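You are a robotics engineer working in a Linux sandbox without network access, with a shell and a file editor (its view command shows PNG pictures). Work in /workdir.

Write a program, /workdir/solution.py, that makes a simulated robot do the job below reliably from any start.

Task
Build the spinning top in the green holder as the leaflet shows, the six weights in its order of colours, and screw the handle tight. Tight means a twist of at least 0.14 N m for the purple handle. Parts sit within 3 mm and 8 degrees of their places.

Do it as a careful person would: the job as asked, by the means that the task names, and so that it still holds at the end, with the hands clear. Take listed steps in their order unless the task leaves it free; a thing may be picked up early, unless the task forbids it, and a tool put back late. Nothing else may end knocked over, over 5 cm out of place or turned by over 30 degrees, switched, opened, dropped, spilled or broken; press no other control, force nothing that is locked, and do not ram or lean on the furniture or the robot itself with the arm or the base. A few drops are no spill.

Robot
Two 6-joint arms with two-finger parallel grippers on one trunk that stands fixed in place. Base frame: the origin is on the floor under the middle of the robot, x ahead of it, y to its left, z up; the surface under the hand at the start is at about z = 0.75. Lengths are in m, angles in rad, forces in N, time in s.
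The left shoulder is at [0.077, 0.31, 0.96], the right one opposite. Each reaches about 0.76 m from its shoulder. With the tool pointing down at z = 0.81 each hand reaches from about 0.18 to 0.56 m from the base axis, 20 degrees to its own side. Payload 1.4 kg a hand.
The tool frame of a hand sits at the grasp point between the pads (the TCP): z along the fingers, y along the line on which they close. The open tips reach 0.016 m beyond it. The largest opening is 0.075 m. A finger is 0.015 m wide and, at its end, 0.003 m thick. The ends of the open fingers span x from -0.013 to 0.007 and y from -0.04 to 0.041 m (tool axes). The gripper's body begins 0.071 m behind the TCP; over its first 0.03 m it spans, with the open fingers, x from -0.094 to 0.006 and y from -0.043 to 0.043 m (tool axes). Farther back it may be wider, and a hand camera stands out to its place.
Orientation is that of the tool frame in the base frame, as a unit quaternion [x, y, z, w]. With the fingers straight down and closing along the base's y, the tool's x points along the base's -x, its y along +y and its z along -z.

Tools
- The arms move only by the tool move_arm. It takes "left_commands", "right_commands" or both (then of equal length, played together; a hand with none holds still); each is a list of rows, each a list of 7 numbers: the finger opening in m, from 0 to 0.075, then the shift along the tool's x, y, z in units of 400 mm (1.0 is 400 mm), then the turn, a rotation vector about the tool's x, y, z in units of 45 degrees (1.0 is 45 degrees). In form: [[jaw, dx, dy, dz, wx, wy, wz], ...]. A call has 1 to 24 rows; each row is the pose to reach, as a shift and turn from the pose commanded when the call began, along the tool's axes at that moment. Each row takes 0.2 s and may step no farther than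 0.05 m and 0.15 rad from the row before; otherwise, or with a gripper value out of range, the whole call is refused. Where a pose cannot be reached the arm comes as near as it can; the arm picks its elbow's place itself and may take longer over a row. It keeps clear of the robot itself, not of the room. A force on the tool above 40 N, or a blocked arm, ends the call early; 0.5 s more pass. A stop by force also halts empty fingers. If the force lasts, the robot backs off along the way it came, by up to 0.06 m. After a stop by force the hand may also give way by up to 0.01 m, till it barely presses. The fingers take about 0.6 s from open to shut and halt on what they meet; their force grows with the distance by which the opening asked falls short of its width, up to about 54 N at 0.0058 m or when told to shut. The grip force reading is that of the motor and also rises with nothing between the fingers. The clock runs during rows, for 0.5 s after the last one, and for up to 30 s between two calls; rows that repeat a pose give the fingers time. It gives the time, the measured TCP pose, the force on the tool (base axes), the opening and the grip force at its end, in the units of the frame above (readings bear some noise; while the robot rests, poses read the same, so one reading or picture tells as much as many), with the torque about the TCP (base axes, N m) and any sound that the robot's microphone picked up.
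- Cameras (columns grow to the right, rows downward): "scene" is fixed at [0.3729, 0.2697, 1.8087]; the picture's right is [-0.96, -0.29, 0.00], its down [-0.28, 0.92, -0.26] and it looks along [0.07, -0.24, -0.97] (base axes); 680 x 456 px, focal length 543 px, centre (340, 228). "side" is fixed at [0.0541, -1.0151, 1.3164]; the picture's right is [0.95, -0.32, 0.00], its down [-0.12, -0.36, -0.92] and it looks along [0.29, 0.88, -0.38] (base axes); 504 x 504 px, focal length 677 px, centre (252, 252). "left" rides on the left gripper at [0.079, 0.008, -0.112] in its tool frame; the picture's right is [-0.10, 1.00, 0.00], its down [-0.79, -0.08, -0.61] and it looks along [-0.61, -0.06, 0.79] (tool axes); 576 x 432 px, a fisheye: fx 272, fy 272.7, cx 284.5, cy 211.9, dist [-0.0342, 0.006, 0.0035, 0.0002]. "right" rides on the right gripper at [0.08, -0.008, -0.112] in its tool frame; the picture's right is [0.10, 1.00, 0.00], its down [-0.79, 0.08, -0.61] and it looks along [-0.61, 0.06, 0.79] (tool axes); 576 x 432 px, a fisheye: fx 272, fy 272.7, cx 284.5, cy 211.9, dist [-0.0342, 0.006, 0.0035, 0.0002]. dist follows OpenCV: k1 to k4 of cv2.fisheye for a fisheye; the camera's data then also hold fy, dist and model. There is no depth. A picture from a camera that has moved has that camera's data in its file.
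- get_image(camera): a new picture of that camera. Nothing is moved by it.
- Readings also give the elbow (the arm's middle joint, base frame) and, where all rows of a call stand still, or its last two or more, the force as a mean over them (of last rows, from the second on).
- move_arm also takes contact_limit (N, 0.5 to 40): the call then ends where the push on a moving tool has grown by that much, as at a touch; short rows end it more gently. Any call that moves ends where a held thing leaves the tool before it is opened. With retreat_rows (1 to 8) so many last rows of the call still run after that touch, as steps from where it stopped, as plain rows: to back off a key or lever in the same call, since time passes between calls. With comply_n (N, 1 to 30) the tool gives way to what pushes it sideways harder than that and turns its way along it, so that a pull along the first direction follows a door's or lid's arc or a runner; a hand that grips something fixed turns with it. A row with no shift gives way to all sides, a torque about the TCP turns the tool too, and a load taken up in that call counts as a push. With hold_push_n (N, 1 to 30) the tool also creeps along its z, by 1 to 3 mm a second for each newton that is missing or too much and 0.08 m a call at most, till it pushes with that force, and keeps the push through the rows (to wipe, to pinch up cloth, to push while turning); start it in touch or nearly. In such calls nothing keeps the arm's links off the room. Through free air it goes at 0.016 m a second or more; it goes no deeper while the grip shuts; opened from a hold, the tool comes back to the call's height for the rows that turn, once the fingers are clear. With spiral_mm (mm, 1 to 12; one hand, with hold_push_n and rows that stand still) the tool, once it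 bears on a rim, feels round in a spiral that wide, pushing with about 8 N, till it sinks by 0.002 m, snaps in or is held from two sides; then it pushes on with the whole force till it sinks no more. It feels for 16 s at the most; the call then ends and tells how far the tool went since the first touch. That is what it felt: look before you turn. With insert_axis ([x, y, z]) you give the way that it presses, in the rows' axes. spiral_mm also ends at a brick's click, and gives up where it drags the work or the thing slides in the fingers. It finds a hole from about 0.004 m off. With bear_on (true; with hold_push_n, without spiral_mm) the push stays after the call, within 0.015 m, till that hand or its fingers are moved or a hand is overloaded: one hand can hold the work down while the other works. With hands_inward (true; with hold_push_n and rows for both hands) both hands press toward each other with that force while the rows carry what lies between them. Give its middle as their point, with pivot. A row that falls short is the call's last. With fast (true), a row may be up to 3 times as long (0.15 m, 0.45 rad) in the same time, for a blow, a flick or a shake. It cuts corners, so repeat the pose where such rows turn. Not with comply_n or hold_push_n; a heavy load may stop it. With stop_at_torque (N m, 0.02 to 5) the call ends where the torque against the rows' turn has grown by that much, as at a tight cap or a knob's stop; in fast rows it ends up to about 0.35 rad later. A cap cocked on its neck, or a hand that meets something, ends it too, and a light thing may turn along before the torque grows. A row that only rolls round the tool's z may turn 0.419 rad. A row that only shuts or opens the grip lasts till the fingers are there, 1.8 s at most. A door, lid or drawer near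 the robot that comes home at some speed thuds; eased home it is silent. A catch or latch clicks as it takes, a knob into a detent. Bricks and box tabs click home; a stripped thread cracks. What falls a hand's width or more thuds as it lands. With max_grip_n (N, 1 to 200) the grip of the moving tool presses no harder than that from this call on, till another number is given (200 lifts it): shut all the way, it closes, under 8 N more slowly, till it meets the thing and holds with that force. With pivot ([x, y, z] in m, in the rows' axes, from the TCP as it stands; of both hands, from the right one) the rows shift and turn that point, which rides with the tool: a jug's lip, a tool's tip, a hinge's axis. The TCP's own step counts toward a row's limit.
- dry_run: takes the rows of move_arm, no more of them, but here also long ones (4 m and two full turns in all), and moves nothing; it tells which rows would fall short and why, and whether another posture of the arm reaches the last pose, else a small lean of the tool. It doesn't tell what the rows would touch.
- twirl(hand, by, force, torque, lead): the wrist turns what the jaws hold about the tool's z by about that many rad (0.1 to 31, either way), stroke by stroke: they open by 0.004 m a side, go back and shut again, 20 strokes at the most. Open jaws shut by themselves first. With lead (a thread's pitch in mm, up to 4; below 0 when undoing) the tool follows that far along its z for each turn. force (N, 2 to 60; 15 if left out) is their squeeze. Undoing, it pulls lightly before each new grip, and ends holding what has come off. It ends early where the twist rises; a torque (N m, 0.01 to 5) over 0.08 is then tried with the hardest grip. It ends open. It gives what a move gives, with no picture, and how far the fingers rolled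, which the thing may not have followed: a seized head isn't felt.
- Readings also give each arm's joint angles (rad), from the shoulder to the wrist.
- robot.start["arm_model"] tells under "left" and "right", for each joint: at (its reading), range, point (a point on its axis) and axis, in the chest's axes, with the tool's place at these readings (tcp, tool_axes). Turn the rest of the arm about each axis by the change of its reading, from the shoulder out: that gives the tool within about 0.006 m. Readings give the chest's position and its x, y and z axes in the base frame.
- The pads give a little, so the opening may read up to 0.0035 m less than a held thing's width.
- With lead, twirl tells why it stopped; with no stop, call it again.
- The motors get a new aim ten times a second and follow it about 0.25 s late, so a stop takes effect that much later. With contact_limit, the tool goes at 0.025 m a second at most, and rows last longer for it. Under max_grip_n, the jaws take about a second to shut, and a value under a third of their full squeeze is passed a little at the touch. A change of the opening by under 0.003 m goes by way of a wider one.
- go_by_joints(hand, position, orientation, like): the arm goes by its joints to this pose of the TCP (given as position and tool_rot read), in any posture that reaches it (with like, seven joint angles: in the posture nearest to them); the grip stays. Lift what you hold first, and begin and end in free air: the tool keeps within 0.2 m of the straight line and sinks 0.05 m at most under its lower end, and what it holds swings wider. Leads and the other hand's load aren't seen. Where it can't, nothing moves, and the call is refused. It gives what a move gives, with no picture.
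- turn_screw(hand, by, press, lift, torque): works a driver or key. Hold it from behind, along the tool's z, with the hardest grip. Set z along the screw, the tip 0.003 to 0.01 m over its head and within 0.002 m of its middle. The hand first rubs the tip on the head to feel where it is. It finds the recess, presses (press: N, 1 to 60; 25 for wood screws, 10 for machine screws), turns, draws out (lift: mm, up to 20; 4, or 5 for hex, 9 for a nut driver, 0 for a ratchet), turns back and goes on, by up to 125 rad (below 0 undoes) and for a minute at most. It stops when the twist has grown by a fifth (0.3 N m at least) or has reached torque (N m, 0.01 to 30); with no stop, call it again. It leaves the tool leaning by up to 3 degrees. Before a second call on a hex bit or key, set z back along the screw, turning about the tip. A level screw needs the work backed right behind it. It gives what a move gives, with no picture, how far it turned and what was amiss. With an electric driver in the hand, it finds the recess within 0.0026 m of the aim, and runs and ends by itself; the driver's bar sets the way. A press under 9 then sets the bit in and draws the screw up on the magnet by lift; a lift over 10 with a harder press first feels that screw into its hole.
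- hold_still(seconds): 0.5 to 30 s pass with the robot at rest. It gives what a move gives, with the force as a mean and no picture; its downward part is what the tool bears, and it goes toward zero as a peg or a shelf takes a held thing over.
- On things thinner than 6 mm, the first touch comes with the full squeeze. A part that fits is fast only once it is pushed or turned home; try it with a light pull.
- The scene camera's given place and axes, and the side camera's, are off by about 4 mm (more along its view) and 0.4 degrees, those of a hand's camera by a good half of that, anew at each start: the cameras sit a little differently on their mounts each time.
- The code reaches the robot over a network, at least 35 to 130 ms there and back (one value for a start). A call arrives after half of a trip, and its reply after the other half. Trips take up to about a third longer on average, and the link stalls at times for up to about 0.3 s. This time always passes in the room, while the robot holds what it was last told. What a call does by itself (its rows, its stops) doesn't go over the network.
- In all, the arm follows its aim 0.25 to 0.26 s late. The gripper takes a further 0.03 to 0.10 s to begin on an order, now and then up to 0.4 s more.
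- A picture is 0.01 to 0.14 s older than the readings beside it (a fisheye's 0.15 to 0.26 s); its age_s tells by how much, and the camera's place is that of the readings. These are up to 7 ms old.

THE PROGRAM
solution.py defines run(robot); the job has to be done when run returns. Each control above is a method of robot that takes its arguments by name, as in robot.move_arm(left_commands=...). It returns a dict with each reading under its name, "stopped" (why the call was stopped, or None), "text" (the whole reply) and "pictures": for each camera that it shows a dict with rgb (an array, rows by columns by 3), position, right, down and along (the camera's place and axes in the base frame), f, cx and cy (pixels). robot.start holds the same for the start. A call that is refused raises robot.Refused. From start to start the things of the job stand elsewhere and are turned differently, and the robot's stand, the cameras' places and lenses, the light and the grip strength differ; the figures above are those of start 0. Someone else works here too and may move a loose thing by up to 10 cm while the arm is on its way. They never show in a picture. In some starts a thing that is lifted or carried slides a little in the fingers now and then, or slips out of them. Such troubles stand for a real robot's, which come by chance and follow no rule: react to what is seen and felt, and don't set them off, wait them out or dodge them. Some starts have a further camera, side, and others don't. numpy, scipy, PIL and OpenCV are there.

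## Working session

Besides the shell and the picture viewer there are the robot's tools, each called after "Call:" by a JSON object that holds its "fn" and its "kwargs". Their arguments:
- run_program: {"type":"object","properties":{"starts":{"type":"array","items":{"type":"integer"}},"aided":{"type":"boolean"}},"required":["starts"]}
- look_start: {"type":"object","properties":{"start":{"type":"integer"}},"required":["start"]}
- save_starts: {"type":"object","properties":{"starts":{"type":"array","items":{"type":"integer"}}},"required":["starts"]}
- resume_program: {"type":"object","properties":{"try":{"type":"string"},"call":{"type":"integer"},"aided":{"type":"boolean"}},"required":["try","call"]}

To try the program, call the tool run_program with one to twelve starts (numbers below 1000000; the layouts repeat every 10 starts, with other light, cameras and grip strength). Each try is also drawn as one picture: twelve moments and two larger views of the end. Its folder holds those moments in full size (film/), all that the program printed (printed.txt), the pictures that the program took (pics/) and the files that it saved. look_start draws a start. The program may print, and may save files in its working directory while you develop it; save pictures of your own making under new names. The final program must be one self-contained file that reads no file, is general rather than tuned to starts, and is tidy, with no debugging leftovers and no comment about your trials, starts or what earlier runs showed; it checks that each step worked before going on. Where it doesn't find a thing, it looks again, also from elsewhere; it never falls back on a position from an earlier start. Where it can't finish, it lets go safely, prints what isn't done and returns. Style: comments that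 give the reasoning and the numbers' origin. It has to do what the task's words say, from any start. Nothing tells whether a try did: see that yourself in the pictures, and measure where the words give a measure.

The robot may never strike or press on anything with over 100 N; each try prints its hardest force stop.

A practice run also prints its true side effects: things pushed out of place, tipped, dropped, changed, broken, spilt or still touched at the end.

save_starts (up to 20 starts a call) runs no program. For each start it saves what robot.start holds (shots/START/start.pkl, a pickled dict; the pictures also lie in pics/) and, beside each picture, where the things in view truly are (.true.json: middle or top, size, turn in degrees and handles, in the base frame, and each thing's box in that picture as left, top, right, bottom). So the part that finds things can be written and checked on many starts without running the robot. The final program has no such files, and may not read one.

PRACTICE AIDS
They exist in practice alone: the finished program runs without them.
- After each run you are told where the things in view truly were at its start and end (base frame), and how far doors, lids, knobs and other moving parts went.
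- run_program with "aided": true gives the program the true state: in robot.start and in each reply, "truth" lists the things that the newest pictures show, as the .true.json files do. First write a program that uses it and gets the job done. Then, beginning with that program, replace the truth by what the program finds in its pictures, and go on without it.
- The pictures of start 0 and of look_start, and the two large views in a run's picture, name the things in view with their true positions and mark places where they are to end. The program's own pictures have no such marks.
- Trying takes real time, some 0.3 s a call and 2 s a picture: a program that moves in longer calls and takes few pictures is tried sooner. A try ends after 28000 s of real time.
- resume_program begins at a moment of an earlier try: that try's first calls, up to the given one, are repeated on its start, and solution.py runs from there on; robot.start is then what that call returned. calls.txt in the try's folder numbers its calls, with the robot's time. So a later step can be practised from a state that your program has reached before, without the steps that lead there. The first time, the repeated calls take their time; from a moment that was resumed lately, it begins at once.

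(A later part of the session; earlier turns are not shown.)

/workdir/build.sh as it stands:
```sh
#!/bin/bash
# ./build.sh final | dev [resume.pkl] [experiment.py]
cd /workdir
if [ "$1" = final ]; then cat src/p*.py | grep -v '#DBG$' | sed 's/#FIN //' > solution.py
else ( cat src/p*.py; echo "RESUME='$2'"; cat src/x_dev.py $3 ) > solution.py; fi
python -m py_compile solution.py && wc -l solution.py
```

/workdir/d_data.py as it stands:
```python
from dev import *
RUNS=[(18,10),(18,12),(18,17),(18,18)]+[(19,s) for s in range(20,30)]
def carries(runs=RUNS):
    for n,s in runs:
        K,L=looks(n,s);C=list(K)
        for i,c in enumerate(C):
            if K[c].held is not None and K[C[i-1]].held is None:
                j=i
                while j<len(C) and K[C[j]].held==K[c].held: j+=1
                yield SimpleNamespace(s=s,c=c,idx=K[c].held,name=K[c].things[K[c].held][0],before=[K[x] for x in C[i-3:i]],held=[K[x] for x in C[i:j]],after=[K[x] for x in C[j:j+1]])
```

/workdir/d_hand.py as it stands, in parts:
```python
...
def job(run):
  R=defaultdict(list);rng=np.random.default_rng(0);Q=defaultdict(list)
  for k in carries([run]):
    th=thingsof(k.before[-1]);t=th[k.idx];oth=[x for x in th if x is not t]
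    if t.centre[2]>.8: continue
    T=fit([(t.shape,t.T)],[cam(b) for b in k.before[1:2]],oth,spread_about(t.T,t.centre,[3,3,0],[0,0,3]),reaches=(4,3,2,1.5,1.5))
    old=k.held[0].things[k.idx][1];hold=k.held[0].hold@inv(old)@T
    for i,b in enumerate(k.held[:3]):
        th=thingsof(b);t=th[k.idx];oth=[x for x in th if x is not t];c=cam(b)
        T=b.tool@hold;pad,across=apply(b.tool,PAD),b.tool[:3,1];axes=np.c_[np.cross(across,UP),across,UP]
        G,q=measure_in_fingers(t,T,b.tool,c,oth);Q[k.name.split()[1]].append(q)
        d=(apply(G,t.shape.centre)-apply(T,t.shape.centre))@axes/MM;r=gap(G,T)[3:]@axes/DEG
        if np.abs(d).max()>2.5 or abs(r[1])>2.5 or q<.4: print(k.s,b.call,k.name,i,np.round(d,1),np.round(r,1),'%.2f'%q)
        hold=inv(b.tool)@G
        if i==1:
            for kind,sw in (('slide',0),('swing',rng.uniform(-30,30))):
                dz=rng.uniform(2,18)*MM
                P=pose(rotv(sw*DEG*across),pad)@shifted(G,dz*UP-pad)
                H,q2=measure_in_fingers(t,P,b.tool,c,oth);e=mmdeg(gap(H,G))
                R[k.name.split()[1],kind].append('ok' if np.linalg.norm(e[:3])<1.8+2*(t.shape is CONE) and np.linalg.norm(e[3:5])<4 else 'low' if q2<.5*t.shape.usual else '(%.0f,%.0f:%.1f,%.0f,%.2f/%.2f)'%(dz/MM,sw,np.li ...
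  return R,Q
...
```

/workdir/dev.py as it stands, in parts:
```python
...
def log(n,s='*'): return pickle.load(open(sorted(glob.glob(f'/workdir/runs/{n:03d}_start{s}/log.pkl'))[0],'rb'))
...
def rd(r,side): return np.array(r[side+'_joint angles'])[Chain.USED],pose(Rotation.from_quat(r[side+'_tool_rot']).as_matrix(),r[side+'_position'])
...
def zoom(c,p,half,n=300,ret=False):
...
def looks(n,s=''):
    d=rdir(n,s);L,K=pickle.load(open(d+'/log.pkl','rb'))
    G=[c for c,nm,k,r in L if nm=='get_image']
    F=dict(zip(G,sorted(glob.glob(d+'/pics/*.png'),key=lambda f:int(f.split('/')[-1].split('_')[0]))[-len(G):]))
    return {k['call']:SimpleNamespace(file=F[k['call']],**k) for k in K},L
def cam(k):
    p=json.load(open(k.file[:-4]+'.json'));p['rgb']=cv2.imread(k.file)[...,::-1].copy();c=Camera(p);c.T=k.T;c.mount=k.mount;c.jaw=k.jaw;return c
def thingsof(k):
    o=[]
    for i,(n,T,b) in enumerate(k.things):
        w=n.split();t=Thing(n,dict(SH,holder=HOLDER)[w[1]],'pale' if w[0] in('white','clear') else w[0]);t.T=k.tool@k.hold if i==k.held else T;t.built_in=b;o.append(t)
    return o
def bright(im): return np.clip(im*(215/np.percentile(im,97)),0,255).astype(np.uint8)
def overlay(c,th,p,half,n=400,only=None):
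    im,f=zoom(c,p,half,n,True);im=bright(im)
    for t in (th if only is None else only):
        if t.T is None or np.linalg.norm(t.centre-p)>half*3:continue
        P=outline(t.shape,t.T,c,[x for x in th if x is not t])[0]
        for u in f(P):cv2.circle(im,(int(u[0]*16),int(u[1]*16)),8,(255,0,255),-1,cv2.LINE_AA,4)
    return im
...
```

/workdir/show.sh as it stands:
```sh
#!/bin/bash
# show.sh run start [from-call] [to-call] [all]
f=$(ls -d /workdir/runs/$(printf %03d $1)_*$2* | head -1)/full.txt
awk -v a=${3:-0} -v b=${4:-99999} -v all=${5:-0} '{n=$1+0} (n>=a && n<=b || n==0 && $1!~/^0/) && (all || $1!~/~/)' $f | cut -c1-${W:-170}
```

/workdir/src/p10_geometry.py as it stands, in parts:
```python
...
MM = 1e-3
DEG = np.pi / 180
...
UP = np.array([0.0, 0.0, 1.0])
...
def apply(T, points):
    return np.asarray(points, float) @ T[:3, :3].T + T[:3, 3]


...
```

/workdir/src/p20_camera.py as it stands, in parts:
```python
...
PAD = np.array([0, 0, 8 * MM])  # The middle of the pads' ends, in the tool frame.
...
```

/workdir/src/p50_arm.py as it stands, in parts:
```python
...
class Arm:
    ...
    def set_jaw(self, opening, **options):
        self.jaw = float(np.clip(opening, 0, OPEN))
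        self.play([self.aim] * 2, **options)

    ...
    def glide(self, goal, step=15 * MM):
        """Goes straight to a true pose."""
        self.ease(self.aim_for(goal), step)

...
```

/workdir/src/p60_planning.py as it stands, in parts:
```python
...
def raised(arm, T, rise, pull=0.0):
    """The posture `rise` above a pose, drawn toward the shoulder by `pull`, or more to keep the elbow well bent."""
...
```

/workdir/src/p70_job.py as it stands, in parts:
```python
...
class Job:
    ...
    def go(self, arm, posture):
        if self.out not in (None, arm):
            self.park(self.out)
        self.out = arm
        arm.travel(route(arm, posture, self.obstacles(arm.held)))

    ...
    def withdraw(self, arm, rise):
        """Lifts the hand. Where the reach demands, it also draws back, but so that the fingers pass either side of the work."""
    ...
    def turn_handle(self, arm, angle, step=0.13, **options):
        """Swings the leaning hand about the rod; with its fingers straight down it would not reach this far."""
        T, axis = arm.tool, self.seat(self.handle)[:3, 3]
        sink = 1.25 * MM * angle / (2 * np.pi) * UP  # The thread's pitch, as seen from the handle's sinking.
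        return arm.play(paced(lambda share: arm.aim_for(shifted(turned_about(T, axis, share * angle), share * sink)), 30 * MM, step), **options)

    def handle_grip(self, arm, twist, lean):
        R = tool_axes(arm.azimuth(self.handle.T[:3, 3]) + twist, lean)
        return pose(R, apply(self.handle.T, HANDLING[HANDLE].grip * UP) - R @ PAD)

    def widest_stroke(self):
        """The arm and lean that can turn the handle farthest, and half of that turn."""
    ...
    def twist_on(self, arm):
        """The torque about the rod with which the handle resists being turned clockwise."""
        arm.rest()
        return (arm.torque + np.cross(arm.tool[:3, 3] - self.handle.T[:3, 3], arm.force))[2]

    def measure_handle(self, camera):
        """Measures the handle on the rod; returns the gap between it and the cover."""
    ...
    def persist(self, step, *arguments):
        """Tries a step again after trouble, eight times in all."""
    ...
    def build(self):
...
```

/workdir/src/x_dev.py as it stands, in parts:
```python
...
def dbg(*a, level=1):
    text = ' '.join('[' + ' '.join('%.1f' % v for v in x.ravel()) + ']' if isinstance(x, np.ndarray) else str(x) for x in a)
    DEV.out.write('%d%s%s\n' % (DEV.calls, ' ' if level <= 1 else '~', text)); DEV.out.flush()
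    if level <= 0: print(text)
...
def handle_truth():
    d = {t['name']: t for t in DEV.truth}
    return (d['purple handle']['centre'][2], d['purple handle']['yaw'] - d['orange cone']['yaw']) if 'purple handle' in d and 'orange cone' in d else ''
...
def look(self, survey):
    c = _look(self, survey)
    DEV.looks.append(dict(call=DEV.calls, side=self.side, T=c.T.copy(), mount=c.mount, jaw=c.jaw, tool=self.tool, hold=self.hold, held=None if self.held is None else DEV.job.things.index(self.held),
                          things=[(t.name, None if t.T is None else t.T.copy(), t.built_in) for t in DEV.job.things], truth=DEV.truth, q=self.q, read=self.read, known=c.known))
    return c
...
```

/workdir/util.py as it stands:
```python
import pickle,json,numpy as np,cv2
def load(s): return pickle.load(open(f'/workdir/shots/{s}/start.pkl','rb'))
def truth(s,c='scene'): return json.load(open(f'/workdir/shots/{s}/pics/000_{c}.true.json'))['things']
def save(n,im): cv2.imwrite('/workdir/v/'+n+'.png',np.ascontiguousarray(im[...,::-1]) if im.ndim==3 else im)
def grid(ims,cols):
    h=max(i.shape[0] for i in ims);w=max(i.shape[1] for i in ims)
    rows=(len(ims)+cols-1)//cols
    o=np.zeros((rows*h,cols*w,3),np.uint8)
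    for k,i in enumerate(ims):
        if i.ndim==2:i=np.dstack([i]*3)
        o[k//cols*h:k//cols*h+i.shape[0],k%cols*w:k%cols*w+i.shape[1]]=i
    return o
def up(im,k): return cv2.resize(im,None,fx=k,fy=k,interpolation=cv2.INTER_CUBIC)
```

Call:
{"fn": "run_program", "kwargs": {"starts": [30,31,32,33,34,35,36,37,38,39], "aided": true}}

```text
start 30: the program ran to its end; ended at 1163 s after 689 calls; force stops 0; side effects: none; picture: runs/021_start30/film.png
truly, at the start (base frame, m): orange cone middle [0.336, 0.206, 0.777], turned 6.0 degrees; white ring middle [0.459, 0.189, 0.758], turned 34.0 degrees; green rotor middle [0.622, 0.147, 0.766], turned -138.0 degrees; red weight middle [0.402, -0.022, 0.761], turned -84.0 degrees; yellow weight middle [0.414, -0.099, 0.761], turned -86.0 degrees; blue weight middle [0.513, 0.12, 0.761], turned 87.0 degrees; red weight middle [0.422, -0.239, 0.761], turned -169.0 degrees; yellow weight middle [0.297, 0.023, 0.761], turned -41.0 degrees; blue weight middle [0.317, -0.16, 0.761], turned 176.0 degrees; clear cover middle [0.573, -0.059, 0.758], turned -89.0 degrees; purple handle middle [0.354, -0.002, 0.778], turned 58.0 degrees; brown cone middle [0.6, -0.211, 0.772], turned -10.0 degrees; brown cone middle [0.597, -0.359, 0.772], turned 174.0 degrees; brown cone middle [0.7, -0.211, 0.772], turned -2.0 degrees
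truly, at the end (base frame, m): orange cone middle [0.45, 0.05, 0.834], turned -30.0 degrees; white ring middle [0.45, 0.05, 0.847], turned -30.0 degrees; green rotor middle [0.45, 0.05, 0.865], turned 148.0 degrees; red weight middle [0.484, 0.028, 0.87], turned 173.0 degrees; yellow weight middle [0.415, 0.03, 0.87], turned -139.0 degrees; blue weight middle [0.448, 0.009, 0.87], turned 95.0 degrees; red weight middle [0.417, 0.071, 0.87], turned 161.0 degrees; yellow weight middle [0.485, 0.068, 0.87], turned -85.0 degrees; blue weight middle [0.452, 0.09, 0.87], turned 130.0 degrees; clear cover middle [0.45, 0.05, 0.89], turned -140.0 degrees; purple handle middle [0.45, 0.05, 0.927], turned 3.0 degrees; glue bottle middle [0.57, -0.5, 0.804], turned -80.0 degrees; cone holder middle [0.555, -0.61, 0.776], turned -90.0 degrees; brown cone middle [0.597, -0.359, 0.772], turned 174.0 degrees; brown cone middle [0.6, -0.211, 0.772], turned -10.0 degrees
calls 689 t 1162.7 cpu 171 tight True

start 31: the simulator could not run this start; take another

start 32: the simulator could not run this start; take another

start 33: the program ran to its end; ended at 942 s after 549 calls; force stops 0; side effects: none; picture: runs/021_start33/film.png
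truly, at the start (base frame, m): orange cone middle [0.233, 0.101, 0.777], turned 51.0 degrees; white ring middle [0.387, -0.065, 0.758], turned 22.0 degrees; green rotor middle [0.514, 0.284, 0.766], turned 21.0 degrees; red weight middle [0.547, -0.081, 0.761], turned -101.0 degrees; yellow weight middle [0.579, -0.152, 0.761], turned 122.0 degrees; blue weight middle [0.441, 0.201, 0.761], turned -59.0 degrees; red weight middle [0.661, -0.156, 0.761], turned 127.0 degrees; yellow weight middle [0.505, -0.048, 0.761], turned -52.0 degrees; blue weight middle [0.533, 0.011, 0.761], turned -146.0 degrees; clear cover middle [0.603, 0.123, 0.758], turned -27.0 degrees; purple handle middle [0.315, 0.204, 0.778], turned 30.0 degrees; leaflet middle [0.702, 0.401, 0.883], turned -46.0 degrees; olive crate middle [0.29, 0.615, 0.815], turned -48.0 degrees
truly, at the end (base frame, m): orange cone middle [0.424, 0.071, 0.834], turned 76.0 degrees; white ring middle [0.424, 0.071, 0.847], turned 16.0 degrees; green rotor middle [0.424, 0.071, 0.865], turned 14.0 degrees; red weight middle [0.412, 0.032, 0.87], turned -84.0 degrees; yellow weight middle [0.397, 0.099, 0.87], turned 155.0 degrees; blue weight middle [0.386, 0.061, 0.87], turned -86.0 degrees; red weight middle [0.435, 0.109, 0.87], turned -179.0 degrees; yellow weight middle [0.451, 0.042, 0.87], turned -42.0 degrees; blue weight middle [0.463, 0.08, 0.87], turned -174.0 degrees; clear cover middle [0.424, 0.071, 0.89], turned -47.0 degrees; purple handle middle [0.424, 0.071, 0.927], turned 18.0 degrees; olive crate middle [0.29, 0.615, 0.815], turned -48.0 degrees; leaflet middle [0.702, 0.401, 0.883], turned -46.0 degrees
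calls 549 t 941.9 cpu 159 tight True

start 34: the program ran to its end; ended at 988 s after 554 calls; force stops 0; side effects: none; picture: runs/021_start34/film.png
truly, at the start (base frame, m): orange cone middle [0.336, 0.206, 0.777], turned 6.0 degrees; white ring middle [0.466, 0.166, 0.758], turned -68.0 degrees; green rotor middle [0.624, 0.175, 0.766], turned 38.0 degrees; red weight middle [0.293, -0.075, 0.761], turned 22.0 degrees; yellow weight middle [0.476, -0.182, 0.761], turned -30.0 degrees; blue weight middle [0.629, 0.022, 0.761], turned -95.0 degrees; red weight middle [0.339, -0.115, 0.761], turned 51.0 degrees; yellow weight middle [0.454, -0.056, 0.761], turned -119.0 degrees; blue weight middle [0.429, -0.115, 0.761], turned -37.0 degrees; clear cover middle [0.583, -0.07, 0.758], turned 4.0 degrees; purple handle middle [0.403, -0.018, 0.778], turned 18.0 degrees; brown cone middle [0.6, -0.211, 0.772], turned -10.0 degrees; brown cone middle [0.597, -0.359, 0.772], turned 174.0 degrees
truly, at the end (base frame, m): orange cone middle [0.45, 0.05, 0.834], turned 31.0 degrees; white ring middle [0.45, 0.05, 0.847], turned -89.0 degrees; green rotor middle [0.45, 0.05, 0.865], turned 30.0 degrees; red weight middle [0.485, 0.07, 0.87], turned 19.0 degrees; yellow weight middle [0.451, 0.09, 0.87], turned -40.0 degrees; blue weight middle [0.416, 0.07, 0.87], turned -77.0 degrees; red weight middle [0.416, 0.031, 0.87], turned 61.0 degrees; yellow weight middle [0.449, 0.01, 0.87], turned -154.0 degrees; blue weight middle [0.485, 0.029, 0.87], turned -21.0 degrees; clear cover middle [0.45, 0.05, 0.89], turned 43.0 degrees; purple handle middle [0.45, 0.05, 0.927], turned 4.0 degrees; glue bottle middle [0.57, -0.5, 0.804],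 turned -80.0 degrees; cone holder middle [0.555, -0.61, 0.776], turned -90.0 degrees; brown cone middle [0.597, -0.359, 0.772], turned 174.0 degrees; brown cone middle [0.6, -0.211, 0.772], turned -10.0 degrees
calls 554 t 987.5 cpu 151 tight True

start 35: the simulator could not run this start; take another

start 36: the simulator could not run this start; take another

start 37: the program ran to its end; ended at 963 s after 546 calls; force stops 0; side effects: none; picture: runs/021_start37/film.png
truly, at the start (base frame, m): orange cone middle [0.336, 0.206, 0.777], turned 6.0 degrees; white ring middle [0.446, 0.249, 0.758], turned 4.0 degrees; green rotor middle [0.62, 0.109, 0.766], turned -59.0 degrees; red weight middle [0.4, -0.108, 0.761], turned 3.0 degrees; yellow weight middle [0.466, -0.08, 0.761], turned -84.0 degrees; blue weight middle [0.437, -0.194, 0.761], turned -161.0 degrees; red weight middle [0.42, -0.242, 0.761], turned 84.0 degrees; yellow weight middle [0.354, 0.065, 0.761], turned -145.0 degrees; blue weight middle [0.351, -0.145, 0.761], turned 10.0 degrees; clear cover middle [0.58, -0.045, 0.758], turned -11.0 degrees; purple handle middle [0.505, 0.163, 0.778], turned -127.0 degrees; brown cone middle [0.6, -0.211, 0.772], turned -10.0 degrees; brown cone middle [0.597, -0.359, 0.772], turned 174.0 degrees
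truly, at the end (base frame, m): orange cone middle [0.45, 0.05, 0.834], turned 31.0 degrees; white ring middle [0.45, 0.05, 0.847], turned -29.0 degrees; green rotor middle [0.45, 0.05, 0.865], turned -89.0 degrees; red weight middle [0.415, 0.029, 0.87], turned 14.0 degrees; yellow weight middle [0.45, 0.009, 0.87], turned -74.0 degrees; blue weight middle [0.415, 0.069, 0.87], turned -133.0 degrees; red weight middle [0.484, 0.071, 0.87], turned 117.0 degrees; yellow weight middle [0.449, 0.089, 0.87], turned -159.0 degrees; blue weight middle [0.485, 0.03, 0.87], turned 34.0 degrees; clear cover middle [0.45, 0.049, 0.89], turned -2.0 degrees; purple handle middle [0.45, 0.05, 0.927], turned -140.0 degrees; glue bottle middle [0.57, -0.5, 0.804], turned -80.0 degrees; cone holder middle [0.555, -0.61, 0.776], turned -90.0 degrees; brown cone middle [0.597, -0.359, 0.772], turned 174.0 degrees; brown cone middle [0.6, -0.211, 0.772], turned -10.0 degrees
calls 546 t 962.7 cpu 144 tight True

start 38: the simulator could not run this start; take another

start 39: the program ran to its end; ended at 984 s after 534 calls; force stops 0; side effects: none; picture: runs/021_start39/film.png
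truly, at the start (base frame, m): orange cone middle [0.269, 0.066, 0.777], turned 51.0 degrees; white ring middle [0.359, -0.129, 0.758], turned -170.0 degrees; green rotor middle [0.399, 0.202, 0.766], turned -107.0 degrees; red weight middle [0.551, -0.099, 0.761], turned 51.0 degrees; yellow weight middle [0.478, -0.11, 0.761], turned -76.0 degrees; blue weight middle [0.539, -0.171, 0.761], turned -135.0 degrees; red weight middle [0.636, -0.081, 0.761], turned -144.0 degrees; yellow weight middle [0.528, 0.287, 0.761], turned 90.0 degrees; blue weight middle [0.58, -0.211, 0.761], turned -159.0 degrees; clear cover middle [0.608, 0.081, 0.758], turned 65.0 degrees; purple handle middle [0.505, 0.133, 0.778], turned -115.0 degrees
truly, at the end (base frame, m): orange cone middle [0.46, 0.035, 0.834], turned 136.0 degrees; white ring middle [0.46, 0.035, 0.847], turned -164.0 degrees; green rotor middle [0.46, 0.035, 0.865], turned -106.0 degrees; red weight middle [0.449, -0.003, 0.87], turned 65.0 degrees; yellow weight middle [0.432, 0.064, 0.87], turned -58.0 degrees; blue weight middle [0.499, 0.045, 0.87], turned -133.0 degrees; red weight middle [0.471, 0.073, 0.87], turned -104.0 degrees; yellow weight middle [0.488, 0.006, 0.87], turned 56.0 degrees; blue weight middle [0.421, 0.025, 0.87], turned -129.0 degrees; clear cover middle [0.459, 0.036, 0.89], turned 47.0 degrees; purple handle middle [0.46, 0.035, 0.927], turned -48.0 degrees; olive crate middle [0.325, 0.58, 0.815], turned -48.0 degrees
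calls 534 t 984.0 cpu 143 tight True
```

```bash
cd /workdir; ls -d runs/021*; free -m | head -2; for s in 30 33 34 37 39; do echo "== $s"; W=130 ./show.sh 21 start$s | head -34; done
```

```text
runs/021_start30
runs/021_start31
runs/021_start32
runs/021_start33
runs/021_start34
runs/021_start35
runs/021_start36
runs/021_start37
runs/021_start38
runs/021_start39
               total        used        free      shared  buff/cache   available
Mem:            3984         375        3469          13         365        3609
== 30
42 leaflet 5 {('blue', 'yellow', 'red', 'blue', 'yellow', 'red')}
298   in hand 0.40 [0.6 -0.2 -1.4 0.0 4.7 0.0] err(0.1 2.5 0.6)z884 t3.8/0 6
302   BLOCKED red weight [0.7 4.0 8.0] [-2.3 -3.1 3.3]
305   rocked 0.34 0.49 [2.5 1.0]
311   BLOCKED red weight [0.6 1.0 7.3] [-3.0 -2.6 4.4]
314   in hand 0.40 [0.1 -0.3 -0.4 0.0 1.3 -0.1] err(0.5 1.8 1.1)z881 t1.3/5 8
320   BLOCKED red weight [2.6 5.7 9.1] [-1.4 0.4 5.1]
323   in hand 0.41 [0.1 0.5 -0.2 -0.0 0.6 -0.0] err(0.0 2.7 1.6)z882 t0.4/6 8
327   BLOCKED red weight [0.7 1.8 7.6] [-1.1 -1.8 3.8]
330   in hand 0.38 [-1.5 0.1 1.5 -0.0 -6.6 -0.0] err(0.8 3.4 1.7)z884 t6.8/7 8
336   BLOCKED red weight [-0.5 8.9 9.7] [-1.5 -2.6 4.8]
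345   BLOCKED red weight [3.2 2.4 8.5] [-1.5 0.6 4.6]
348   in hand 0.28 [0.1 -0.1 -0.4 -0.0 1.1 0.1] err(1.3 2.6 1.2)z884 t0.9/3 5
348 TROUBLE the red weight is not in the fingers as it was
355   in hand 0.38 [-0.0 -0.2 -0.3 0.0 0.9 -0.0] err(0.2 2.4 1.0)z882 t1.2/3 8
359   BLOCKED red weight [1.3 3.8 8.6] [-1.5 -1.0 3.1]
362   in hand 0.40 [0.2 0.2 -0.2 -0.1 0.8 0.0] err(0.2 2.9 0.7)z882 t0.4/5 8
365   BLOCKED red weight [1.0 3.1 8.5] [0.5 0.1 2.9]
368   in hand 0.42 [0.1 -0.1 -0.4 0.0 1.1 -0.1] err(-0.3 2.5 1.7)z884 t1.4/5 8
373   BLOCKED red weight [2.1 3.3 8.5] [-2.8 -2.6 3.8]
376   in hand 0.41 [0.2 -0.0 -0.1 -0.0 0.5 0.0] err(-0.3 2.5 1.3)z882 t0.3/6 9
385 NOT SEATED red weight 0.34 [0.2 -0.1 1.5 -7.0 10.5 0.0] err(3.0 3.6 1.6)z870 t12.5/0
385 TROUBLE the red weight is not seen in its place
456   BLOCKED purple handle [6.1 1.3 14.0] [2.5 2.2 5.4]
633   ! move_arm ['stopped in row 13 (right hand): the torque grew by the amount asked; the commanded pose is now the measured one
634   stroke gap 1.2 twist 0.00 [2.7 2.4 1.3] True (0.927, 114.0)
636    tighten -0.02 [-2.0 -3.2 -1.5]
638    tighten 0.20 [-1.5 -2.9 0.3]
640    tighten 0.21 [-1.4 -1.7 1.6]
642    tighten 0.16 [-2.0 -4.0 -0.1]
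644    tighten 0.12 [-3.1 -3.9 1.2]
646    tighten 0.12 [-3.0 -3.7 2.4]
648    tighten 0.12 [-3.4 -3.7 2.6]
650    tighten 0.09 [-3.8 -3.9 1.9]
== 33
42 leaflet 9 {('blue', 'yellow', 'red', 'blue', 'yellow', 'red')}
313 SEATED red weight 0.34 [0.1 0.0 0.2 -0.0 0.1 0.0] err(-1.3 3.8 0.3)z870 t0.3/0
530   ! move_arm ['stopped in row 10 (left hand): the torque grew by the amount asked; the commanded pose is now the measured one'
533    tighten 0.01 [0.4 -0.4 0.9]
535    tighten 0.20 [3.0 -2.7 0.9]
537    tighten 0.21 [-3.6 0.0 0.5]
539    tighten 0.36 [-1.8 -0.8 -0.5]
541    tighten 0.39 [-2.1 -0.4 0.5]
549 calls 549 t 941.9 cpu 159 tight True
== 34
42 leaflet 6 {('blue', 'yellow', 'red', 'blue', 'yellow', 'red')}
370   BLOCKED purple handle [5.7 0.9 13.6] [-2.5 -2.6 3.2]
535   ! move_arm ['stopped in row 11 (right hand): the torque grew by the amount asked; the commanded pose is now the measured one
536   stroke gap 0.8 twist 0.00 [-2.7 -1.7 0.3] True (0.927, 27.0)
538    tighten -0.01 [-2.1 -1.1 -0.8]
540    tighten 0.22 [-2.4 -2.7 -0.6]
542    tighten 0.23 [1.2 0.5 0.4]
544    tighten 0.36 [1.1 0.9 3.2]
546    tighten 0.37 [-3.0 -4.0 0.6]
554 calls 554 t 987.5 cpu 151 tight True
== 37
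42 leaflet 5 {('blue', 'yellow', 'red', 'blue', 'yellow', 'red')}
520   ! move_arm ['stopped in row 20 (left hand): the held thing left the tool; the commanded pose is now the measured one']
531   ! move_arm ['stopped in row 3 (left hand): the torque grew by the amount asked; the commanded pose is now the measured one']
534    tighten -0.01 [-0.7 0.0 -0.6]
536    tighten 0.50 [-1.2 -1.0 1.8]
538    tighten 0.38 [-2.1 0.1 1.2]
546 calls 546 t 962.7 cpu 144 tight True
== 39
42 leaflet 10 {('blue', 'yellow', 'red', 'blue', 'yellow', 'red')}
513   ! move_arm ['stopped in row 9 (left hand): the torque grew by the amount asked; the commanded pose is now the measured one']
514   stroke gap 1.2 twist 0.01 [-2.0 1.0 -0.8] True (0.927, -129.0)
516    tighten 0.01 [0.3 0.6 -0.4]
518    tighten 0.24 [2.0 -2.8 3.0]
520    tighten 0.24 [-0.8 1.0 0.5]
522    tighten 0.25 [3.4 -2.0 3.3]
524    tighten 0.31 [-3.7 1.3 0.4]
526    tighten 0.35 [2.2 -2.8 3.5]
534 calls 534 t 984.0 cpu 143 tight True
```

```bash
cd /workdir && ls runs/021_start31 runs/021_start38 | head; W=150 ./show.sh 21 start30 620 700 1 | grep -v -E "settle|top|look" | head -40; W=150 ./show.sh 21 start30 283 306 1 | grep -v -E "settle|look" | head -20
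```

```text
runs/021_start31:
cp42.pkl
full.txt
pics
printed.txt
solution.py

runs/021_start38:
full.txt
pics
624~  stroke gap 1.6 twist 0.10 [-4.3 -5.9 0.1] False (0.927, -119.0)
634   stroke gap 1.2 twist 0.00 [2.7 2.4 1.3] True (0.927, 114.0)
636    tighten -0.02 [-2.0 -3.2 -1.5]
638    tighten 0.20 [-1.5 -2.9 0.3]
640    tighten 0.21 [-1.4 -1.7 1.6]
642    tighten 0.16 [-2.0 -4.0 -0.1]
644    tighten 0.12 [-3.1 -3.9 1.2]
646    tighten 0.12 [-3.0 -3.7 2.4]
648    tighten 0.12 [-3.4 -3.7 2.6]
650    tighten 0.09 [-3.8 -3.9 1.9]
652    tighten 0.09 [-3.7 -4.7 1.6]
654    tighten 0.07 [-3.6 -4.5 -0.8]
656    tighten 0.03 [-0.6 -1.8 -1.1]
658    tighten 0.06 [-4.3 -6.1 -4.3]
658 TROUBLE a pose is out of reach
660~   route 0.03 0.03 [0, 0] lack 0.1
673   stroke gap 0.6 twist -0.04 [-6.6 -4.2 -0.8] True (0.927, 39.0)
675    tighten -0.01 [-5.1 -2.1 -0.5]
677    tighten 0.26 [6.4 2.9 2.6]
679    tighten 0.45 [5.0 1.9 3.6]
681    tighten 0.36 [5.2 2.8 3.6]
688~   route 0.03 0 [0, 0] lack 0.0
689 calls 689 t 1162.7 cpu 171 tight True
285~  on table 0.55 [-0.1 -0.3] 16
288~  on table 0.46 [0.1 0.1] 13
292~  in hand 0.62 [-0.0 -0.1 0.5 0.0 -0.4 -0.1] err(0.9 3.0 0.2)z788 t0.3/0 17
292~   route 0 0.07 [0.04, 0.12] lack 0.0
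295~  in hand 0.48 [-0.2 -0.2 0.0 0.2 -0.3 -0.2] err(1.4 2.8 0.2)z905 t1.1/0 5
295~  top [0.1 1.0 0.5 0.2 -0.2 0.1] err(1.9 2.8 0.2)z834 t0.5/1
295~  top [-0.0 0.0 0.0 0.0 -0.0 0.0] err(1.4 3.2 1.0)z865 t0.8/1
295~  top [0.0 0.0 -0.0 0.0 -0.0 0.0] err(1.9 2.7 0.1)z834 t0.5/1
298   in hand 0.40 [0.6 -0.2 -1.4 0.0 4.7 0.0] err(0.1 2.5 0.6)z884 t3.8/0 6
298~  top [-0.3 0.2 -0.1 0.0 0.1 -0.1] err(1.8 2.9 0.0)z834 t0.4/1
298~  top [-0.0 -0.0 0.0 0.0 -0.0 0.0] err(1.3 3.4 0.9)z865 t0.7/1
298~  top [0.0 0.0 -0.1 0.0 -0.0 0.0] err(1.7 2.8 -0.1)z834 t0.4/1
300~   lower lag 6.0 [0.1 -1.6 3.0]
302   BLOCKED red weight [0.7 4.0 8.0] [-2.3 -3.1 3.3]
305~  in hand 0.46 [0.1 0.0 -0.3 0.0 0.9 -0.1] err(0.4 2.0 1.3)z881 t0.4/5 8
305   rocked 0.34 0.49 [2.5 1.0]
305~  top [-0.4 0.6 0.2 0.4 -0.4 0.3] err(1.5 3.5 0.1)z834 t1.3/0
305~  top [0.1 0.0 -0.0 0.1 -1.1 0.1] err(1.9 3.3 1.1)z865 t0.1/0
305~  top [0.1 -0.0 0.1 0.1 -0.2 0.8] err(1.4 3.4 0.2)z834 t1.1/0
```

```bash
cd /workdir && cat > d_show.py <<'E'
from dev import *
n,s,half=int(sys.argv[1]),sys.argv[2],float(sys.argv[3])*MM
K,L=looks(n,s);ims=[]
for c in sys.argv[4:]:
    k=K[int(c)];cm=cam(k);th=thingsof(k);p=th[k.held].centre if k.held is not None else apply(k.tool,PAD)-.02*UP
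    ims.append(np.vstack([bright(zoom(cm,p,half,330)),overlay(cm,th,p,half,330)]))
save('a',np.hstack(ims))
E
python d_show.py 21 30 32 292 295 298 323 2>&1 | tail -2 | cut -c1-200
```

```text
(no output)
```

View /workdir/v/a.png

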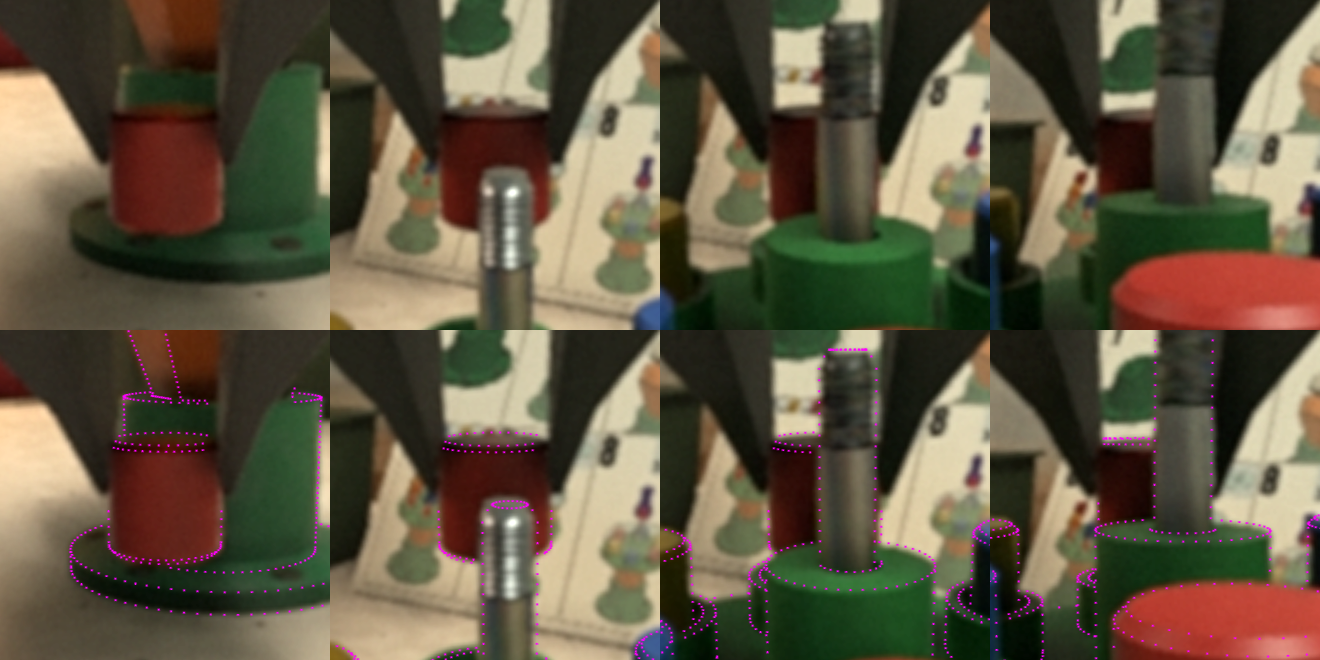

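```bash
cd /workdir && cat > d_tw.py <<'E'
from dev import *
def show(n,s,a,b,side):
    L,K=log(n,s);o=[];y0=None
    for c,nm,kw,r in L:
        if a<=c<=b and nm=='hold_still':
            q,T=rd(r,side);y=np.arctan2(-T[0,1],T[1,1])/DEG;y0=y if y0 is None else y0
            o.append('%d:%.1f/%.2f/g%.0f'%(c,y-y0,r[side+'_wrist_torque'][2],r[side+'_finger_force']))
    print(s,' '.join(o))
    print('   rel',[(k['call'],(lambda d:(d['purple handle']['yaw']-d['orange cone']['yaw'])%360)({t['name']:t for t in k['truth']})) for k in K if a-22<=k['call']<=b+10])
if __name__=='__main__':
  for x in ((30,634,683,'right'),(33,531,543,'left'),(34,536,548,'right'),(39,514,528,'left'),(37,521,540,'left')): show(21,*x)
E
python d_tw.py 2>&1 | cut -c1-600 | head
```

```text
30 634:0.0/0.01/g21 636:0.0/-0.03/g52 638:-4.8/0.18/g52 640:-8.0/0.20/g52 642:-10.6/0.14/g52 644:-14.7/0.10/g52 646:-19.5/0.10/g51 648:-24.4/0.10/g52 650:-28.7/0.06/g52 652:-34.6/0.05/g52 654:-39.9/0.04/g52 656:-45.8/0.02/g52 658:-52.1/0.01/g52 662:15.9/0.03/g0 666:80.8/-0.02/g0 673:73.8/-0.01/g21 675:73.9/0.01/g52 677:69.4/0.23/g52 679:68.1/0.43/g52 681:67.5/0.34/g52
   rel [(619, 241.0), (628, 114.0), (663, 39.0), (667, 39.0), (688, 33.0)]
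33 531:0.0/0.01/g21 533:0.0/0.01/g56 535:-4.7/0.20/g55 537:-8.1/0.20/g55 539:-9.9/0.36/g56 541:-10.3/0.39/g55
   rel [(510, 263.0), (518, 134.0), (526, 5.0), (548, 302.0)]
34 536:0.0/0.00/g20 538:0.0/-0.01/g56 540:-4.5/0.21/g55 542:-6.9/0.23/g55 544:-8.9/0.36/g55 546:-9.7/0.36/g55
   rel [(516, 286.0), (524, 157.0), (531, 27.0), (553, 333.0)]
39 514:0.0/0.01/g21 516:0.0/0.01/g53 518:-4.7/0.24/g52 520:-7.1/0.24/g53 522:-8.9/0.25/g52 524:-10.6/0.30/g53 526:-11.2/0.35/g52
   rel [(495, 130.0), (503, 0.0), (510, 231.0), (533, 176.0)]
37 521:0.0/-0.03/g24 524:124.3/-0.04/g0 532:120.8/0.01/g22 534:120.8/-0.01/g49 536:117.3/0.50/g49 538:116.2/0.38/g49
   rel [(500, 146.0), (508, 17.0), (516, 248.0), (525, 189.0), (545, 189.0)]
```

```bash
cd /workdir && for s in 30 33 34 37 39; do grep "stroke gap" runs/021_start$s/full.txt | awk '{printf "%s ", $4}'; echo; done; for s in 30 34; do grep -B12 -A6 "BLOCKED purple" runs/021_start$s/full.txt | grep -v -E "look|route" | cut -c1-120; done; ls runs/021_start3[12568]/cp* 2>/dev/null | head; tail -n2 runs/021_start3[12568]/full.txt | cut -c1-100
```

```text
7.6 7.4 7.1 6.8 6.2 6.0 5.5 5.0 4.7 4.2 3.9 3.4 3.0 2.6 2.1 1.6 1.2 0.6 
7.8 7.6 7.5 7.1 6.8 6.4 6.0 5.5 5.2 4.8 4.5 4.0 3.6 3.2 2.8 2.5 2.1 
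7.7 7.4 7.3 6.8 6.3 5.9 5.5 5.0 4.6 4.1 3.6 3.1 2.6 2.2 1.7 1.4 0.8 
7.5 7.4 7.2 7.0 6.7 6.3 6.0 5.7 5.3 5.1 4.7 4.5 4.2 3.9 3.5 3.2 3.1 2.9 
7.7 7.5 7.3 6.8 6.4 5.9 5.6 5.2 4.8 4.4 4.0 3.4 3.1 2.8 2.2 1.8 1.2 
448~  top [0.0 -0.0 -0.0 -0.1 -0.0 -0.0] err(2.3 3.7 0.5)z865 t0.9/0
448~  top [0.0 -0.0 0.0 -0.0 -0.0 0.0] err(1.6 3.6 -0.4)z834 t0.3/0
451~  in hand 0.58 [-0.1 -0.0 0.1 0.1 0.1 -0.1] err(0.7 2.4 1.0)z944 t0.2/1 11
451~  top [-0.1 -0.1 -0.1 -0.1 0.1 -0.1] err(1.6 3.6 -0.4)z834 t0.3/0
451~  top [0.0 0.0 -0.0 -0.0 -0.0 -0.0] err(2.3 3.8 0.4)z865 t0.8/0
451~  top [-0.0 0.0 0.0 0.0 0.0 -0.0] err(1.6 3.6 -0.4)z834 t0.3/0
451~   settle [0.5 0.2 -2.6] [-0.2 0.2 -0.2]
452~   settle [1.0 0.3 0.1] [-0.1 0.2 -0.3]
453~   settle [-0.2 -0.3 0.2] [-0.2 0.2 -0.2]
454~   lower lag 5.8 [1.9 2.0 5.3]
456   BLOCKED purple handle [6.1 1.3 14.0] [2.5 2.2 5.4]
459~  in hand 0.59 [-0.1 -0.0 0.1 0.1 -0.1 -0.0] err(1.0 2.3 0.5)z942 t0.2/1 10
459~  top [-0.0 -0.0 -0.0 0.0 0.0 -0.1] err(1.6 3.6 -0.5)z834 t0.3/0
459~  top [-0.0 -0.0 0.0 -0.0 -0.0 -0.0] err(2.3 3.8 0.4)z865 t0.8/0
459~  top [-0.0 0.0 0.0 0.0 0.0 -0.0] err(1.6 3.6 -0.5)z834 t0.3/0
459~   settle [-0.9 -0.7 -0.1] [-0.2 0.5 -0.3]
363~  top [-0.1 -0.2 -0.2 -0.2 0.2 -0.1] err(4.2 0.8 -0.8)z834 t0.3/0
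363~  top [0.0 0.0 -0.0 -0.1 -0.0 0.0] err(5.0 1.9 -0.1)z865 t0.6/0
363~  top [-0.0 0.0 0.0 0.1 0.1 -0.0] err(4.3 0.8 -0.8)z834 t0.4/0
366~  in hand 0.70 [0.1 -0.0 -0.2 0.0 0.1 -0.0] err(3.6 -0.5 -0.0)z943 t0.4/0 10
366~  top [0.0 -0.2 0.3 -0.0 0.2 -0.2] err(4.7 0.6 -0.5)z834 t0.6/0
366~  top [0.0 -0.0 0.0 -0.0 0.0 -0.0] err(5.5 1.7 0.2)z865 t0.3/0
366~  top [-0.0 -0.0 0.0 -0.0 0.0 -0.6] err(4.7 0.7 -0.4)z834 t0.6/0
366~   settle [2.1 0.5 -0.6] [-0.2 0.2 -0.9]
367~   settle [-0.2 -0.3 -0.7] [-0.1 0.4 -0.2]
368~   lower lag 5.3 [-5.0 -4.9 2.4]
370   BLOCKED purple handle [5.7 0.9 13.6] [-2.5 -2.6 3.2]
373~  in hand 0.70 [-0.1 -0.0 0.1 0.0 -0.1 -0.0] err(3.7 0.3 -0.0)z943 t0.5/0 11
373~  top [-0.4 -0.1 0.0 -0.0 0.1 0.1] err(4.4 0.6 -0.4)z834 t0.7/0
373~  top [-0.0 -0.0 0.0 -0.0 0.0 0.0] err(5.2 1.7 0.3)z865 t0.2/0
373~  top [-0.0 0.0 -0.0 0.0 -0.0 -0.4] err(4.4 0.6 -0.4)z834 t0.7/0
373~   settle [-1.2 -0.3 -0.6] [0.0 0.2 -0.1]
runs/021_start31/cp42.pkl
runs/021_start35/cp42.pkl
runs/021_start36/cp42.pkl
==> runs/021_start31/full.txt <==
58~  in hand 0.64 [-1.0 2.5 -1.1 -0.4 -0.5 -0.1] err(1.3 2.1 0.8)z802 t70.8/71 19
58~   route 0.03 0.03 [0.04, 0] lack 0.0

==> runs/021_start32/full.txt <==
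42~found green holder 0.68 at(504 4 776)t0.0
42 found green rotor 0.48 err(5.2 4.2 0.2)z766 t0.0/0

==> runs/021_start35/full.txt <==
55~  in hand 0.61 [0.3 1.3 -0.5 0.2 0.1 0.4] err(5.2 -0.8 0.9)z800 t71.0/71 21
55~   route 0.03 0.03 [0.04, 0] lack 0.0

==> runs/021_start36/full.txt <==
42~ plan orange cone left inset 0 cost 2.0 lean 44 twist -1
42~   route 0 0 [0, 0] lack 0.0

==> runs/021_start38/full.txt <==
42~found blue weight 0.80 err(-0.4 -2.8 0.0)z761 t0.0/0
42~found yellow weight 0.81 err(-1.3 -2.5 0.0)z761 t0.0/0
```

```bash
cd /workdir && sed -i 's/measure_in_fingers(t,T,b.tool,c,oth)/measure_in_fingers(t,T,b.tool,c,oth,.4 if i else 1)/; s/measure_in_fingers(t,P,b.tool,c,oth)/measure_in_fingers(t,P,b.tool,c,oth,.4)/' d_hand.py && python d_hand.py 2>&1 | cut -c1-160 | tail -24
cat > src/x4.py <<'E'
def experiment(job):
    job.build()
    if job.holder.T[0, 3] > 0.47:   # ramp the twist on a few layouts
        arm, lean, half = job.widest_stroke()
        job.go(arm, raised(arm, job.handle_grip(arm, 0, lean), 65 * MM))
        job.measure_handle(arm.look(job.survey))
        arm.glide(job.handle_grip(arm, 0, lean))
        job.turn_handle(arm, 20 * DEG); job.turn_handle(arm, -4 * DEG); o = ['%.2f |' % job.twist_on(arm)]
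        arm.set_jaw(0, max_grip_n=200)
        for i in range(12):
            job.turn_handle(arm, -2 * DEG); a = arm.torque[2]; o.append('%.2f/%.2f' % (a, job.twist_on(arm)))
        dbg('RAMP', *o)
        arm.set_jaw(0.04); job.withdraw(arm, 0.06); arm.look(job.survey); dbg(handle_truth())
    job.persist(job.stand_back)
E
./build.sh dev "" src/x4.py
```

```text
12 115 white ring 0 [ 0.7  0.4 -0.1] [ 0.6 -0.2 -1. ] 0.37
26 360 yellow weight 0 [ 0.2 -0.7 -2.5] [-0.  -0.5 -0.4] 0.53
20 268 red weight 2 [-2.   0.5 -6.1] [-0.1 11.4  0.4] 0.45
21 100 white ring 1 [-0.   0.8 -0.1] [-0.  -0.3  0.1] 0.37
21 105 white ring 2 [-0.1  0.  -0.2] [-0.1  0.3 -0.2] 0.34
28 56 blue weight 0 [-0.1  2.5  0.5] [ 0.1 -0.3  0. ] 0.72
('cone', 'slide') 14
('cone', 'swing') 14
('cover', 'slide') 6
('cover', 'swing') 5 (7,13:9.6,27,0.42/0.49)
('handle', 'slide') 8
('handle', 'swing') 8
('ring', 'slide') 15
('ring', 'swing') 15
('rotor', 'slide') 13
('rotor', 'swing') 13
('weight', 'slide') 58 (16,0:1.8,1,0.64/0.67)
('weight', 'swing') 50 (12,-23:0.6,6,0.42/0.54) (11,-19:8.4,49,0.43/0.61) (3,8:2.4,8,0.53/0.68) (11,-19:2.0,1,0.54/0.67) (2,-12:1.5,6,0.42/0.55) (11,-19:2.2,1,0
cone [0.58 0.61 0.64 0.67]
ring [0.34 0.4  0.49 0.54]
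rotor [0.57 0.59 0.63 0.67]
weight [0.45 0.57 0.67 0.73]
handle [0.55 0.56 0.61 0.67]
cover [0.49 0.52 0.63 0.68]
2032 solution.py
```

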